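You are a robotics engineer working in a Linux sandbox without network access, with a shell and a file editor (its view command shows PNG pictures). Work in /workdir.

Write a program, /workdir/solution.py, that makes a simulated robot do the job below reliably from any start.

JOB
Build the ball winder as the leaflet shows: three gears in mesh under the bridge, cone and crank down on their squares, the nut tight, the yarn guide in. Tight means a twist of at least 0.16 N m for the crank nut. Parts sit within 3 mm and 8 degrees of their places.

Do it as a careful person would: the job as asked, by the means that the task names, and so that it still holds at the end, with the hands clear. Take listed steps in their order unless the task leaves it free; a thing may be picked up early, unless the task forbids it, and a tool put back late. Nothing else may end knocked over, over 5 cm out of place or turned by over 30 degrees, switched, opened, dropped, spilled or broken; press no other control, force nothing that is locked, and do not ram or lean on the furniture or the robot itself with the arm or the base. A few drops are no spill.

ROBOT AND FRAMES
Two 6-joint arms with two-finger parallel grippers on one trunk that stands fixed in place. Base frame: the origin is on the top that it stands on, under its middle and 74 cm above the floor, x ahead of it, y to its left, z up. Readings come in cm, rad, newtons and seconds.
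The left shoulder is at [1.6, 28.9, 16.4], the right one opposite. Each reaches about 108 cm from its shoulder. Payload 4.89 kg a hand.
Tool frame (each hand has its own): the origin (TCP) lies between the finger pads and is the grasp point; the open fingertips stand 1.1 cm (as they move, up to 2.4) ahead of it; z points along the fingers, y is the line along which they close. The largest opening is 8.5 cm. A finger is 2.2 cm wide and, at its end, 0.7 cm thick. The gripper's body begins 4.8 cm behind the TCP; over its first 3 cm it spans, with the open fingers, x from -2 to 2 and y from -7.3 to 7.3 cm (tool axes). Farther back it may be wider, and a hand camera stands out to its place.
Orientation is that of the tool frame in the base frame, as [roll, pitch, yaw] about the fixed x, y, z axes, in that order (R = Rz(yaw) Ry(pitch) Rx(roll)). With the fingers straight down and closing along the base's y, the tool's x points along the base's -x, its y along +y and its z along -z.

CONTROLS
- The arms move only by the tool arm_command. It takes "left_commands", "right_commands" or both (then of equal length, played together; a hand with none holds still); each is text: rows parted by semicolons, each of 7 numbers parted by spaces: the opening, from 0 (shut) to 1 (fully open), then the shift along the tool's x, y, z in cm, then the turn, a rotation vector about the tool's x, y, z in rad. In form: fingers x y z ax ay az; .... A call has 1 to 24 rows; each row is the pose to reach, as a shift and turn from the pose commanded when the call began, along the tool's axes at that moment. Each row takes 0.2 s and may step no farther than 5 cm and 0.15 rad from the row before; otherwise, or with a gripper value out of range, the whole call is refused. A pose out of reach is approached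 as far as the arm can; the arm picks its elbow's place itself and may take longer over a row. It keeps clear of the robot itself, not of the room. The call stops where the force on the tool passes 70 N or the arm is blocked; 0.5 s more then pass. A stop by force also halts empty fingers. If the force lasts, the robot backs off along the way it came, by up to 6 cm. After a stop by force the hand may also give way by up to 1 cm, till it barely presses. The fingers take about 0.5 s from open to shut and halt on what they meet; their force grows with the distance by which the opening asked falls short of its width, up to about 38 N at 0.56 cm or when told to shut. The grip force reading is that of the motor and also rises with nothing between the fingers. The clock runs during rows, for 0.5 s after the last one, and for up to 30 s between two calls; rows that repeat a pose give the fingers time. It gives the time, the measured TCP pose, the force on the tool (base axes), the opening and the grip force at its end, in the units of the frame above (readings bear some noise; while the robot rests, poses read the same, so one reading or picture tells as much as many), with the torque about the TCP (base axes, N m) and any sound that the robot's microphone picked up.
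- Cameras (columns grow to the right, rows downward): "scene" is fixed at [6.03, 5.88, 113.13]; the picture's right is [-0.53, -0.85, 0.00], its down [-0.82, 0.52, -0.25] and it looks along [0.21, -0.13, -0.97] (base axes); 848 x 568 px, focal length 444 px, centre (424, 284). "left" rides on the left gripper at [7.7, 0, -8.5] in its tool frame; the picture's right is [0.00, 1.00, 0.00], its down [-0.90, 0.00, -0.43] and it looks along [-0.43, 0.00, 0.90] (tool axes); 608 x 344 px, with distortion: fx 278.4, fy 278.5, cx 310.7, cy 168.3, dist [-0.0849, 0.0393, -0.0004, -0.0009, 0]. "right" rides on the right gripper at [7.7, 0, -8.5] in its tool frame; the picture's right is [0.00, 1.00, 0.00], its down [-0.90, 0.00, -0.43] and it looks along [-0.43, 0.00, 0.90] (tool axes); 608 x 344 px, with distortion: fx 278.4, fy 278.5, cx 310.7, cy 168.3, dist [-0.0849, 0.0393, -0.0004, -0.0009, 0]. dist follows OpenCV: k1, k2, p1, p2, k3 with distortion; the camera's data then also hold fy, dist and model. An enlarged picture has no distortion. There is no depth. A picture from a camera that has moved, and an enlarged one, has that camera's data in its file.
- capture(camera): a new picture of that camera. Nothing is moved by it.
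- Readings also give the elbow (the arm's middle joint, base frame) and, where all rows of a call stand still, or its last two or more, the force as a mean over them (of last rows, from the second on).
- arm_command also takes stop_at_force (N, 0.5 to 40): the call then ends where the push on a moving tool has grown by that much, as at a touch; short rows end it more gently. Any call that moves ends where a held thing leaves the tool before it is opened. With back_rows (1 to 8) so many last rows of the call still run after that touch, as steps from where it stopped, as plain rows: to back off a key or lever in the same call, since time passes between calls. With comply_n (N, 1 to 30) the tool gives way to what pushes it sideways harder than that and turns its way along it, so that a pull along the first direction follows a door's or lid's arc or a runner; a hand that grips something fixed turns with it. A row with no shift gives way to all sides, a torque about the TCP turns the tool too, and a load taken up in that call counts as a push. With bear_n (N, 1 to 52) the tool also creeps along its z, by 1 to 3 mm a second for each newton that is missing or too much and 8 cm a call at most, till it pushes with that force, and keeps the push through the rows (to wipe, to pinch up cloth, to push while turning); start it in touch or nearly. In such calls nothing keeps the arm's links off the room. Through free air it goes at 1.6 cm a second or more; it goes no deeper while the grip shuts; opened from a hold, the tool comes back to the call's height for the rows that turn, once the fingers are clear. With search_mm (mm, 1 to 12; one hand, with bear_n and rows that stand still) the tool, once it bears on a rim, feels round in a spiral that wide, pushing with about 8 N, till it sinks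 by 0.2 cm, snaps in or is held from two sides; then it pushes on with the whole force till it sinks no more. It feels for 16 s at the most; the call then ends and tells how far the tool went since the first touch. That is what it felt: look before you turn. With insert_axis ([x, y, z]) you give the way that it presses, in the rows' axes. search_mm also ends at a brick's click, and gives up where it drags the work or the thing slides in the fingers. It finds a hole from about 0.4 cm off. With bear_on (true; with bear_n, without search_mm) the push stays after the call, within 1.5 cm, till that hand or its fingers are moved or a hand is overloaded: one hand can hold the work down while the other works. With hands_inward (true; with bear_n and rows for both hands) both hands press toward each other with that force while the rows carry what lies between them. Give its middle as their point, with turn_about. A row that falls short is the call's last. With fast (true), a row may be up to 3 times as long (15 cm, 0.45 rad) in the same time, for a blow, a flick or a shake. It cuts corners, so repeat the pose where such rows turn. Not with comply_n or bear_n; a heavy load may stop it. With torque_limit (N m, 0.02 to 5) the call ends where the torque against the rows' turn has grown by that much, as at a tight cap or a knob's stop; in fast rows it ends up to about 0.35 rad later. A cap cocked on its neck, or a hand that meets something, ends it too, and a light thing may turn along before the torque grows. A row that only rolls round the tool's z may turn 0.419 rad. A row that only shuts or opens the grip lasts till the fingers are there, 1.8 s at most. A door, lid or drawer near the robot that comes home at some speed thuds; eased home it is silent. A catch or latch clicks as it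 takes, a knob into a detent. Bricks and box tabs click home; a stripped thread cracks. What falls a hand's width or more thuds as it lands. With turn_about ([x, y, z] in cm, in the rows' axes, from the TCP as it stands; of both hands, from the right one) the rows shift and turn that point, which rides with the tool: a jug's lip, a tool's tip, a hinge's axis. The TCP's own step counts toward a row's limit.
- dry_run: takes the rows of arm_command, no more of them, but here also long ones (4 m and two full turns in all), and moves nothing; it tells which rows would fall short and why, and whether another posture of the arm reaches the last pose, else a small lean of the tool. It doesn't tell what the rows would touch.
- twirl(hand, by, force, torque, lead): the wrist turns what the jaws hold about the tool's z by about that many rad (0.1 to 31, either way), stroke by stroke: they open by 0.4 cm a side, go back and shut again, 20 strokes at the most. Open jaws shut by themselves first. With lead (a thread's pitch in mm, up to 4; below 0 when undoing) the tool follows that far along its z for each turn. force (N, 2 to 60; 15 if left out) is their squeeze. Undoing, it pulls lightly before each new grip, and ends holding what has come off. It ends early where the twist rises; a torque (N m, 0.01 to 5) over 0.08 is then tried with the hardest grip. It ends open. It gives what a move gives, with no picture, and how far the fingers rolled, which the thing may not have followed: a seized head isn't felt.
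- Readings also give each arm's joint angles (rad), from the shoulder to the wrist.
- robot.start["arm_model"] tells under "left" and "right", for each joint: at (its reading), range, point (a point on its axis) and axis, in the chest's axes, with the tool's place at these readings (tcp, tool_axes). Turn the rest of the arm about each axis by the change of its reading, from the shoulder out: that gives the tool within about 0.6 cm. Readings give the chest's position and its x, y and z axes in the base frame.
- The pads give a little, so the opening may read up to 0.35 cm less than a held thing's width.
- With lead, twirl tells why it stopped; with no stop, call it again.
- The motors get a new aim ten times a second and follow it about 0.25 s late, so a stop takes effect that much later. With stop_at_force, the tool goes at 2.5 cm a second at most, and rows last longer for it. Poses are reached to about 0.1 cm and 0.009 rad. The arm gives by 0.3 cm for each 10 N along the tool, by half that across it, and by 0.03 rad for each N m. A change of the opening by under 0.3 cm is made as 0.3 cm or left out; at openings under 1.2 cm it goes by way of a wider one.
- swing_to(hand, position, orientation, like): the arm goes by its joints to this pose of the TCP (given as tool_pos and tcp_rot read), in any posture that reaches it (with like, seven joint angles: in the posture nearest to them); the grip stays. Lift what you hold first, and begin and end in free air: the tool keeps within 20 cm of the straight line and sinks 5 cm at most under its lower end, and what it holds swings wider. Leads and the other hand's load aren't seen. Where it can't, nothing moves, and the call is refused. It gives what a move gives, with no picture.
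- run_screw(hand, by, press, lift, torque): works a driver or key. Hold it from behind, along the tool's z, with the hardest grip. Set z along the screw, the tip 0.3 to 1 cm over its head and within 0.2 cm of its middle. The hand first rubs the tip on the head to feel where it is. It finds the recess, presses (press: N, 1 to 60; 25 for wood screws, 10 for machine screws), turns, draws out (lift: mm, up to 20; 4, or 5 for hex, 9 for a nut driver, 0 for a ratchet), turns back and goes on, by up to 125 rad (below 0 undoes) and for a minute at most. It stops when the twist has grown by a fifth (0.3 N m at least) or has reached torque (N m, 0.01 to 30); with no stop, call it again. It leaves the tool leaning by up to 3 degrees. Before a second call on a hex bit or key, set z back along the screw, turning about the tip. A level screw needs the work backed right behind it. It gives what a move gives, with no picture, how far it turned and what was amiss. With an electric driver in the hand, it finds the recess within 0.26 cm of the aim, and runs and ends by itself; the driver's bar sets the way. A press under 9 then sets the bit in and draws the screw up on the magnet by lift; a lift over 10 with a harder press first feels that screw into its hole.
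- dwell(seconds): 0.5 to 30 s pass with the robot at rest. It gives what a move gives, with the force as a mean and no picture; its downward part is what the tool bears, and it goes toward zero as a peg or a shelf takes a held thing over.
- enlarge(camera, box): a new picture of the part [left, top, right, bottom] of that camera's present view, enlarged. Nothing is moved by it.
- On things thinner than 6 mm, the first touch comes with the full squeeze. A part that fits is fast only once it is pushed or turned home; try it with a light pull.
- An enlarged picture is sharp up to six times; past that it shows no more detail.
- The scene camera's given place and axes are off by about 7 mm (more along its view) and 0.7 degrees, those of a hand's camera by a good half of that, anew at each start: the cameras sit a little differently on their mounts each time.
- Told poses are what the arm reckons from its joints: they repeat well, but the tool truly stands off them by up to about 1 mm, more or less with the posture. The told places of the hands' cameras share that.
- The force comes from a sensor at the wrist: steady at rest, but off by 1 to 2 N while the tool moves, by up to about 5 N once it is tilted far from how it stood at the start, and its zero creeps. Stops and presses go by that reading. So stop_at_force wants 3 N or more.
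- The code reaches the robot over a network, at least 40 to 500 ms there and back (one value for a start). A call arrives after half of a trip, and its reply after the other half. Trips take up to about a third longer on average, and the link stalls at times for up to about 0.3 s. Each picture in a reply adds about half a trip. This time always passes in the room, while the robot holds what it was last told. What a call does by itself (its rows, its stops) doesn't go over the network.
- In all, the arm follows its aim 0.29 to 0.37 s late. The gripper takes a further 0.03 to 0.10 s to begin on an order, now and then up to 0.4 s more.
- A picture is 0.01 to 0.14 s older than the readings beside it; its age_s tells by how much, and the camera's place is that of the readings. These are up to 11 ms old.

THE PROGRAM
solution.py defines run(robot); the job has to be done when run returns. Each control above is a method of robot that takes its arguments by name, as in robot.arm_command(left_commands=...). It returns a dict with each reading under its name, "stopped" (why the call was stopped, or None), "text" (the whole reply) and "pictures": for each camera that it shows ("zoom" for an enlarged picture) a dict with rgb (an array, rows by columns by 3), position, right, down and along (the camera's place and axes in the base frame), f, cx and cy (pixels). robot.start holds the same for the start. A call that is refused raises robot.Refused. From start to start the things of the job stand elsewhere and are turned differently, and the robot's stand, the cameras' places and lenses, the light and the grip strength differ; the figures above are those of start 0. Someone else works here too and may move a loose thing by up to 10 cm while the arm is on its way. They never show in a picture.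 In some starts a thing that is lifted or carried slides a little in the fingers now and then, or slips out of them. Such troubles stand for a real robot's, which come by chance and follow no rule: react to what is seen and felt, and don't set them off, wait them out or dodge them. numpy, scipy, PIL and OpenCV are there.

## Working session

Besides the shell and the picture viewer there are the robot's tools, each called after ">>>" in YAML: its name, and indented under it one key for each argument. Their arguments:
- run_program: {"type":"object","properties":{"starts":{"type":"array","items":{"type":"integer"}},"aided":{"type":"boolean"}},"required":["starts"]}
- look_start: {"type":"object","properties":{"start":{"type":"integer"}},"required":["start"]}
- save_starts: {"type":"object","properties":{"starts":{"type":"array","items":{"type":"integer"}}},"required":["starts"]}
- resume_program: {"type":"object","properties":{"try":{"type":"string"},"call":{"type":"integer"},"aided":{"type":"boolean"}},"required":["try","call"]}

Start 0 reads:
time: 0.0
left_tool_pos: [54.99, 11.22, 33.21]
left_tcp_rot: [-3.142, 0.0, -3.14]
left_ft_force: [0.0, 0.0, 0.0]
left_moment: [0.0, 0.0, 0.0]
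left_width: 8.51
left_grasp_force: 0.1
left_joint angles: [0.328, 0.168, 0.0, 1.424, 1.592, 1.571, 0.328]
left_elbow: [12.5, 39.1, 58.32]
right_tool_pos: [67.48, -36.16, 28.88]
right_tcp_rot: [-3.14, 0.002, 3.141]
right_ft_force: [0.0, 0.0, 0.0]
right_moment: [0.0, 0.0, 0.0]
right_width: 8.51
right_grasp_force: 0.1
right_joint angles: [-0.124, 0.269, 0.0, 1.414, 1.682, 1.573, -0.124]
right_elbow: [17.32, -42.69, 57.4]
chest position: [0.02, -0.01, 16.39]
chest axes: [[1.0, 0.0004, 0.0], [-0.0004, 1.0, 0.0], [0.0, 0.0, 1.0]]
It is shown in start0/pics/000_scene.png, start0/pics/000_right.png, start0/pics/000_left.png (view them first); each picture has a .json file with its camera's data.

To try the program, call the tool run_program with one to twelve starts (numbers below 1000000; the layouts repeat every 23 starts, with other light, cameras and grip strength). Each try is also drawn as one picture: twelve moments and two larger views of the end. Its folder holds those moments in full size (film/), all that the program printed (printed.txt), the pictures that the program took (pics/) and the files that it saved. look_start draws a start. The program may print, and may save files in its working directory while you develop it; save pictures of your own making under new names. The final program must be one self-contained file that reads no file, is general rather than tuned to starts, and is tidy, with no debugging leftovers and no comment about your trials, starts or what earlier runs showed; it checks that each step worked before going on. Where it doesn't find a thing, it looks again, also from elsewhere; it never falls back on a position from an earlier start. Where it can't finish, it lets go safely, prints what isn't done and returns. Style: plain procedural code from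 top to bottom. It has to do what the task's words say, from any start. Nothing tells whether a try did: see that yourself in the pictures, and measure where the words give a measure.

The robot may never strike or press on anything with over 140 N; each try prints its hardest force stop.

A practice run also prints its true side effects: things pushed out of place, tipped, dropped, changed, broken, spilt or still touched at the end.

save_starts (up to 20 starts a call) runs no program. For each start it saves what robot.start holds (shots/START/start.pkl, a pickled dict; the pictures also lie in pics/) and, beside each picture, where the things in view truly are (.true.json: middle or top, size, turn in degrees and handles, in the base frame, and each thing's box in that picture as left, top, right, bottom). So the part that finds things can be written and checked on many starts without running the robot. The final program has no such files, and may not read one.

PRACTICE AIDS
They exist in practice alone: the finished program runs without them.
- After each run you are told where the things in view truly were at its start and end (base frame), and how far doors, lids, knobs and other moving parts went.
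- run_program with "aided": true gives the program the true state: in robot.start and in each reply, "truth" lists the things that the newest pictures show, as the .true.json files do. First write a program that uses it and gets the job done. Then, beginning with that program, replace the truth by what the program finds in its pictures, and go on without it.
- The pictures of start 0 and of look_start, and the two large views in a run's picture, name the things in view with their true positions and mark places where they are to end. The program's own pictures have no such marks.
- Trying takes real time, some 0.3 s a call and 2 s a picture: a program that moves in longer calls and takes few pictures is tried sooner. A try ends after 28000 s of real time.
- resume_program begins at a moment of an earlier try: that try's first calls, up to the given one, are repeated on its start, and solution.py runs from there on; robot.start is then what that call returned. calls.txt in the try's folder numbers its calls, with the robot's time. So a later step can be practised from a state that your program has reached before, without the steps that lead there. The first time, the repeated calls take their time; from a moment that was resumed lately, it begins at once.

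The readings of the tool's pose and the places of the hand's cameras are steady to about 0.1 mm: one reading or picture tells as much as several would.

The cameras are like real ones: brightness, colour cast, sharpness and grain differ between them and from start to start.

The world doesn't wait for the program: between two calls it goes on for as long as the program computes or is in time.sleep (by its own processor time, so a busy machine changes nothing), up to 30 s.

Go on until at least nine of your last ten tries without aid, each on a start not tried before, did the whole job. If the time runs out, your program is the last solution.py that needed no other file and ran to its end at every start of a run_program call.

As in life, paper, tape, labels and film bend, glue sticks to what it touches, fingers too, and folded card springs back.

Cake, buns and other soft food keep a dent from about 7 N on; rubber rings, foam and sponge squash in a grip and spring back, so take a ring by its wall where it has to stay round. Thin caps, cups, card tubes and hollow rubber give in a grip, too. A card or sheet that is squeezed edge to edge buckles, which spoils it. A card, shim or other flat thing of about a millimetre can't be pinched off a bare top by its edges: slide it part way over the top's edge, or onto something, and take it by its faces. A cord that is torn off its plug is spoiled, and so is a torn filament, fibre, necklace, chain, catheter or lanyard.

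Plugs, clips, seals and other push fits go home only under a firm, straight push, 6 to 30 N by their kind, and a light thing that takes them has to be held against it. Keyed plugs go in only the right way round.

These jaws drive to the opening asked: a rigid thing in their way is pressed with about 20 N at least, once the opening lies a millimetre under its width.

```bash
cd /workdir; ls -laR . | head -50; cat start0/pics/*.json; nproc; free -g; python3 --version
```

```text
.:
total 16
drwxr-xr-x  4 agent agent 4096 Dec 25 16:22 .
drwxr-xr-x 22 root  root  4096 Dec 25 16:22 ..
drwxr-xr-x  2 agent agent 4096 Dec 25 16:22 pics
drwxr-xr-x  3 agent agent 4096 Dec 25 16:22 start0

./pics:
total 8
drwxr-xr-x 2 agent agent 4096 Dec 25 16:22 .
drwxr-xr-x 4 agent agent 4096 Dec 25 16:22 ..

./start0:
total 12
drwxr-xr-x 3 agent agent 4096 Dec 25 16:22 .
drwxr-xr-x 4 agent agent 4096 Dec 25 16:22 ..
drwxr-xr-x 2 agent agent 4096 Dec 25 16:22 pics

./start0/pics:
total 1376
drwxr-xr-x 2 agent agent   4096 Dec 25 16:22 .
drwxr-xr-x 3 agent agent   4096 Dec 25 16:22 ..
-rw-r--r-- 1 agent agent    270 Jan  1  1970 000_left.json
-rw-r--r-- 1 agent agent 305183 Jan  1  1970 000_left.png
-rw-r--r-- 1 agent agent    272 Jan  1  1970 000_right.json
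-rw-r--r-- 1 agent agent 236878 Jan  1  1970 000_right.png
-rw-r--r-- 1 agent agent    193 Jan  1  1970 000_scene.json
-rw-r--r-- 1 agent agent 842668 Jan  1  1970 000_scene.png
{"position": [47.34, 11.21, 41.76], "right": [-0.0016, 1.0, -0.0016], "down": [0.9028, 0.0022, 0.43], "along": [0.43, -0.0007, -0.9028], "f": 278.4, "cx": 310.7, "cy": 168.3, "fy": 278.5, "dist": [-0.0849, 0.0393, -0.0004, -0.0009, 0], "model": "radial", "age_s": 0.109}{"position": [59.82, -36.09, 37.3], "right": [-0.0008, 1.0, -0.0041], "down": [0.9018, 0.0025, 0.4321], "along": [0.4321, -0.0034, -0.9018], "f": 278.4, "cx": 310.7, "cy": 168.3, "fy": 278.5, "dist": [-0.0849, 0.0393, -0.0004, -0.0009, 0], "model": "radial", "age_s": 0.1}{"position": [6.03, 5.88, 113.13], "right": [-0.5336, -0.8457, 0.0], "down": [-0.82, 0.5173, -0.2451], "along": [0.2073, -0.1308, -0.9695], "f": 444.0, "cx": 424.0, "cy": 284.0, "age_s": 0.091}2
               total        used        free      shared  buff/cache   available
Mem:               3           0           3           0           0           3
Swap:              0           0           0
Python 3.13.15
```

View /workdir/start0/pics/000_scene.png

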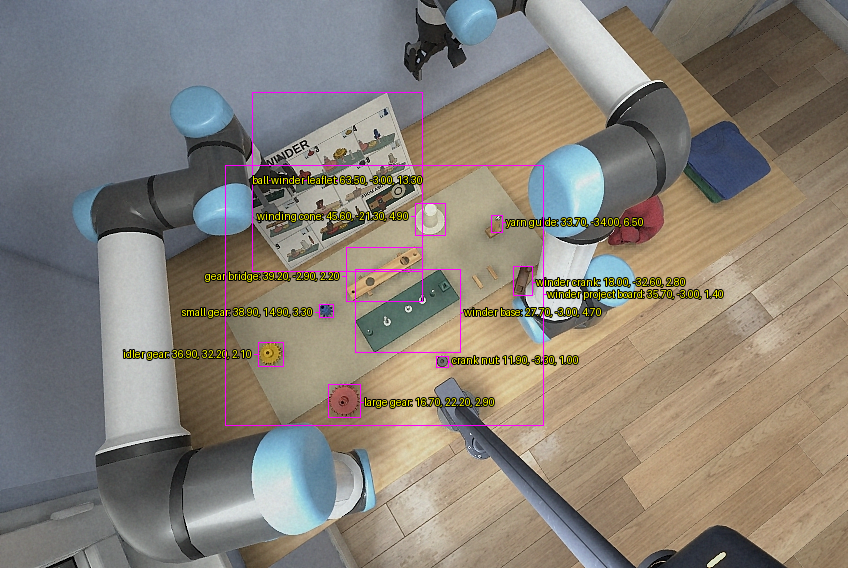

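View /workdir/start0/pics/000_right.png

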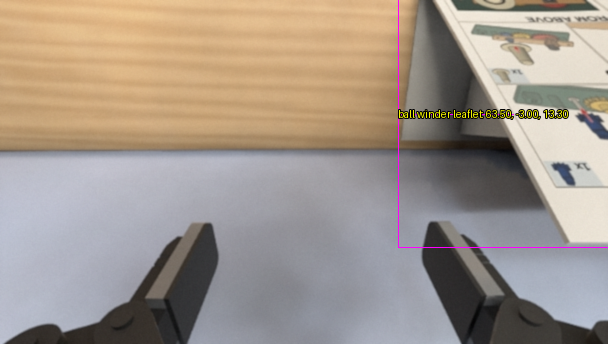

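View /workdir/start0/pics/000_left.png

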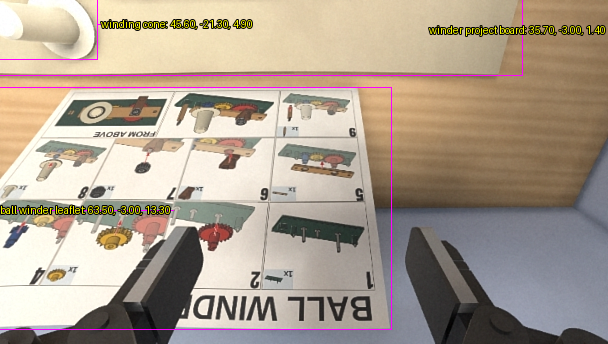

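>>> save_starts:
  starts: [0,1,2,3,4,5,6,7,8,9,10,11]

```text
shots/0: start.pkl, pics/000_scene.true.json, pics/000_right.true.json, pics/000_left.true.json
shots/1: start.pkl, pics/000_scene.true.json, pics/000_right.true.json, pics/000_left.true.json
shots/2: start.pkl, pics/000_scene.true.json, pics/000_right.true.json, pics/000_left.true.json
shots/3: start.pkl, pics/000_scene.true.json, pics/000_right.true.json, pics/000_left.true.json
shots/4: start.pkl, pics/000_scene.true.json, pics/000_right.true.json, pics/000_left.true.json
shots/5: start.pkl, pics/000_scene.true.json, pics/000_right.true.json, pics/000_left.true.json
shots/6: start.pkl, pics/000_scene.true.json, pics/000_right.true.json, pics/000_left.true.json
shots/7: start.pkl, pics/000_scene.true.json, pics/000_right.true.json, pics/000_left.true.json
shots/8: start.pkl, pics/000_scene.true.json, pics/000_right.true.json, pics/000_left.true.json
shots/9: start.pkl, pics/000_scene.true.json, pics/000_right.true.json, pics/000_left.true.json
shots/10: start.pkl, pics/000_scene.true.json, pics/000_right.true.json, pics/000_left.true.json
shots/11: start.pkl, pics/000_scene.true.json, pics/000_right.true.json, pics/000_left.true.json
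```

>>> look_start:
  start: 1

```text
time: 0.0
left_tool_pos: [54.55, 12.96, 32.55]
left_tcp_rot: [3.141, 0.0, 3.141]
left_ft_force: [0.0, 0.0, 0.0]
left_moment: [0.0, 0.0, 0.0]
left_width: 8.51
left_grasp_force: 0.0
left_joint angles: [0.3, 0.138, 0.0, 1.478, 1.614, 1.571, 0.3]
left_elbow: [11.4, 39.6, 58.49]
right_tool_pos: [54.55, -36.23, 30.13]
right_tcp_rot: [3.141, 0.0, -3.142]
right_ft_force: [0.0, 0.0, 0.0]
right_moment: [0.0, 0.0, 0.0]
right_width: 8.51
right_grasp_force: 0.0
right_joint angles: [-0.159, -0.045, 0.0, 1.731, 1.686, 1.571, -0.159]
right_elbow: [4.19, -41.0, 58.88]
chest position: [-0.0, 0.01, 16.41]
chest axes: [[1.0, 0.0, 0.0], [0.0, 1.0, 0.0], [0.0, 0.0, 1.0]]
pictures: runs/002_start1/pics/000_scene.png, runs/002_start1/pics/000_right.png, runs/002_start1/pics/000_left.png
```

```bash
cd /workdir; ls -R shots/0 runs; cat shots/0/pics/000_scene.true.json; echo; python3 -c "
import pickle
d=pickle.load(open('shots/0/start.pkl','rb'))
for k,v in d.items():
    if k=='pictures':
        for c,p in v.items(): print(c,{a:(b if a!='rgb' else b.shape) for a,b in p.items()})
    else: print(k,repr(v))
"; pip list 2>/dev/null
```

```text
runs:
002_start1

runs/002_start1:
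pics

runs/002_start1/pics:
000_left.json
000_left.png
000_right.json
000_right.png
000_scene.json
000_scene.png

shots/0:
pics
start.pkl

shots/0/pics:
000_left.json
000_left.png
000_left.true.json
000_right.json
000_right.png
000_right.true.json
000_scene.json
000_scene.png
000_scene.true.json
{"time_s": 0.0, "things": [{"name": "large gear", "centre": [16.7, 22.2, 2.9], "size": [7.7, 7.7, 4.8], "yaw": -145.0, "tilt": 8, "foot_top_z": [-0.2, 6.0], "box": [328, 384, 360, 417]}, {"name": "idler gear", "centre": [36.9, 32.2, 2.1], "size": [5.9, 5.9, 2.4], "yaw": 68.0, "tilt": 0, "foot_top_z": [0.9, 3.3], "box": [258, 342, 283, 366]}, {"name": "small gear", "centre": [38.9, 14.9, 3.3], "size": [3.5, 3.4, 4.8], "yaw": -53.0, "tilt": 0, "foot_top_z": [0.9, 5.7], "box": [319, 304, 333, 317]}, {"name": "gear bridge", "centre": [39.2, -2.9, 2.2], "size": [21.3, 3.8, 0.9], "yaw": -90.0, "tilt": 0, "foot_top_z": [1.7, 2.6], "box": [346, 247, 422, 301]}, {"name": "winding cone", "centre": [45.6, -21.3, 4.9], "size": [8.0, 8.0, 8.0], "yaw": -108.0, "tilt": 0, "foot_top_z": [0.9, 8.9], "box": [415, 203, 445, 235]}, {"name": "winder crank", "centre": [18.0, -32.6, 2.8], "size": [7.4, 2.6, 4.4], "yaw": -50.0, "tilt": 11, "foot_top_z": [0.0, 5.6], "box": [513, 266, 532, 295]}, {"name": "yarn guide", "centre": [33.7, -34.0, 6.5], "size": [2.1, 1.2, 10.4], "yaw": -90.0, "tilt": 0, "foot_top_z": [1.3, 11.7], "box": [491, 215, 502, 232]}, {"name": "crank nut", "centre": [11.9, -3.3, 1.0], "size": [2.8, 2.8, 1.9], "yaw": -32.0, "tilt": 0, "foot_top_z": [0.0, 1.9], "box": [436, 356, 448, 367]}, {"name": "ball winder leaflet", "centre": [63.5, -3.0, 13.3], "size": [42.0, 19.3, 26.5], "yaw": -90.0, "tilt": 0, "foot_top_z": [0.0, 26.5], "box": [252, 92, 422, 271]}, {"name": "winder project board",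 "centre": [35.7, -3.0, 1.4], "size": [82.0, 32.0, 2.7], "yaw": -90.0, "tilt": 0, "foot_top_z": [0.0, 2.7], "box": [225, 165, 543, 425]}, {"name": "winder base", "centre": [27.7, -3.0, 4.7], "size": [26.0, 9.6, 7.6], "yaw": -90.0, "tilt": 0, "foot_top_z": [0.9, 8.5], "box": [355, 269, 460, 352]}]}
stopped None
text 'time: 0.0\nleft_tool_pos: [54.99, 11.22, 33.21]\nleft_tcp_rot: [-3.142, 0.0, -3.14]\nleft_ft_force: [0.0, 0.0, 0.0]\nleft_moment: [0.0, 0.0, 0.0]\nleft_width: 8.51\nleft_grasp_force: 0.1\nleft_joint angles: [0.328, 0.168, 0.0, 1.424, 1.592, 1.571, 0.328]\nleft_elbow: [12.5, 39.1, 58.32]\nright_tool_pos: [67.48, -36.16, 28.88]\nright_tcp_rot: [-3.14, 0.002, 3.141]\nright_ft_force: [0.0, 0.0, 0.0]\nright_moment: [0.0, 0.0, 0.0]\nright_width: 8.51\nright_grasp_force: 0.1\nright_joint angles: [-0.124, 0.269, 0.0, 1.414, 1.682, 1.573, -0.124]\nright_elbow: [17.32, -42.69, 57.4]\nchest position: [0.02, -0.01, 16.39]\nchest axes: [[1.0, 0.0004, 0.0], [-0.0004, 1.0, 0.0], [0.0, 0.0, 1.0]]'
time 0.0
left_tool_pos [54.99, 11.22, 33.21]
left_tcp_rot [-3.142, 0.0, -3.14]
left_ft_force [0.0, 0.0, 0.0]
left_moment [0.0, 0.0, 0.0]
left_width 8.51
left_grasp_force 0.1
left_joint angles [0.328, 0.168, 0.0, 1.424, 1.592, 1.571, 0.328]
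left_elbow [12.5, 39.1, 58.32]
right_tool_pos [67.48, -36.16, 28.88]
right_tcp_rot [-3.14, 0.002, 3.141]
right_ft_force [0.0, 0.0, 0.0]
right_moment [0.0, 0.0, 0.0]
right_width 8.51
right_grasp_force 0.1
right_joint angles [-0.124, 0.269, 0.0, 1.414, 1.682, 1.573, -0.124]
right_elbow [17.32, -42.69, 57.4]
chest position [0.02, -0.01, 16.39]
chest axes [[1.0, 0.0004, 0.0], [-0.0004, 1.0, 0.0], [0.0, 0.0, 1.0]]
scene {'position': array([  6.03,   5.88, 113.13]), 'right': array([-0.5336, -0.8457,  0.    ]), 'down': array([-0.82  ,  0.5173, -0.2451]), 'along': array([ 0.2073, -0.1308, -0.9695]), 'f': 444.0, 'cx': 424.0, 'cy': 284.0, 'age_s': 0.091, 'rgb': (568, 848, 3)}
right {'position': array([ 59.82, -36.09,  37.3 ]), 'right': array([-8.0e-04,  1.0e+00, -4.1e-03]), 'down': array([0.9018, 0.0025, 0.4321]), 'along': array([ 0.4321, -0.0034, -0.9018]), 'f': 278.4, 'cx': 310.7, 'cy': 168.3, 'fy': 278.5, 'dist': array([-0.0849,  0.0393, -0.0004, -0.0009,  0.    ]), 'model': 'radial', 'age_s': 0.1, 'rgb': (344, 608, 3)}
left {'position': array([47.34, 11.21, 41.76]), 'right': array([-0.0016,  1.    , -0.0016]), 'down': array([0.9028, 0.0022, 0.43  ]), 'along': array([ 4.300e-01, -7.000e-04, -9.028e-01]), 'f': 278.4, 'cx': 310.7, 'cy': 168.3, 'fy': 278.5, 'dist': array([-0.0849,  0.0393, -0.0004, -0.0009,  0.    ]), 'model': 'radial', 'age_s': 0.109, 'rgb': (344, 608, 3)}
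arm_model {'left': {'at': [0.32725, 0.16842, 0.0, 1.42489, 1.59244, 1.57062, 0.32847], 'range': [[-2.96706, 2.96706], [-1.65806, 1.95477], [0.0, 0.0], [0.03491, 2.86234], [-1.15192, 4.76475], [-2.96706, 2.96706], [-3.05433, 3.05433]], 'point': [[6.0, 42.0, 0.0], [1.56, 28.93, 0.0], [1.56, 28.93, 0.0], [12.52, 39.05, 41.9], [49.63, 26.45, 41.02], [45.55, 14.42, 41.02], [55.01, 11.21, 31.02]], 'axis': [[0.0, 0.0, -1.0], [0.3215, 0.9469, 0.0], [0.0, 0.0, 0.0], [0.3215, 0.9469, 0.0], [-0.3215, -0.9469, 0.0], [0.9469, -0.3215, -0.0007], [0.0007, 0.0, 1.0]], 'slides': [False, False, False, False, False, False, False], 'tcp': [55.0, 11.21, 16.81], 'tool_axes': [[-1.0, -0.0012, 0.0007], [-0.0012, 1.0, 0.0], [-0.0007, 0.0, -1.0]]}, 'right': {'at': [-0.12357, 0.26826, 0.0, 1.41284, 1.68302, 1.57324, -0.12392], 'range': [[-2.96706, 2.96706], [-1.65806, 1.95477], [0.0, 0.0], [0.03491, 2.86234], [-1.15192, 4.76475], [-2.96706, 2.96706], [-3.05433, 3.05433]], 'point': [[6.0, -42.0, 0.0], [7.7, -28.31, 0.0], [7.7, -28.31, 0.0], [17.27, -42.69, 40.98], [55.93, -47.49, 36.67], [57.5, -34.89, 36.67], [67.44, -36.15, 26.68]], 'axis': [[0.0, 0.0, 1.0], [0.1232, 0.9924, 0.0], [0.0, 0.0, 0.0], [0.1232, 0.9924, 0.0], [-0.1232, -0.9924, 0.0], [-0.9924, 0.1232, -0.0019], [0.0016, -0.0026, -1.0]], 'slides': [False, False, False, False, False, False, False], 'tcp': [67.46, -36.19, 12.48], 'tool_axes': [[-1.0, -0.0005, -0.0016], [-0.0004, 1.0, -0.0026], [0.0016, -0.0026, -1.0]]}}
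```

View /workdir/runs/002_start1/pics/000_scene.png

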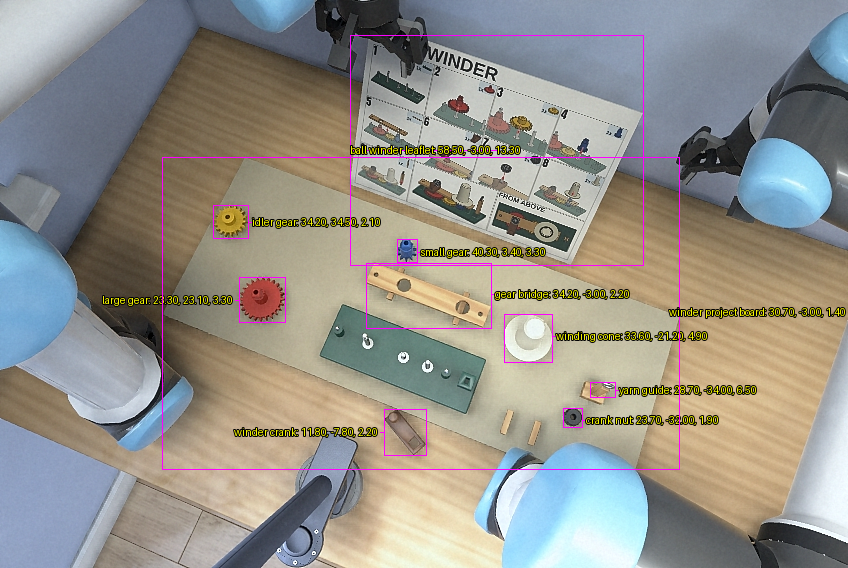

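>>> save_starts:
  starts: [12,13,14,15,16,17,18,19,20,21,22]

```text
shots/12: start.pkl, pics/000_scene.true.json, pics/000_right.true.json, pics/000_left.true.json
shots/13: start.pkl, pics/000_scene.true.json, pics/000_right.true.json, pics/000_left.true.json
shots/14: start.pkl, pics/000_scene.true.json, pics/000_right.true.json, pics/000_left.true.json
shots/15: start.pkl, pics/000_scene.true.json, pics/000_right.true.json, pics/000_left.true.json
shots/16: start.pkl, pics/000_scene.true.json, pics/000_right.true.json, pics/000_left.true.json
shots/17: start.pkl, pics/000_scene.true.json, pics/000_right.true.json, pics/000_left.true.json
shots/18: start.pkl, pics/000_scene.true.json, pics/000_right.true.json, pics/000_left.true.json
shots/19: start.pkl, pics/000_scene.true.json, pics/000_right.true.json, pics/000_left.true.json
shots/20: start.pkl, pics/000_scene.true.json, pics/000_right.true.json, pics/000_left.true.json
shots/21: start.pkl, pics/000_scene.true.json, pics/000_right.true.json, pics/000_left.true.json
shots/22: start.pkl, pics/000_scene.true.json, pics/000_right.true.json, pics/000_left.true.json
```

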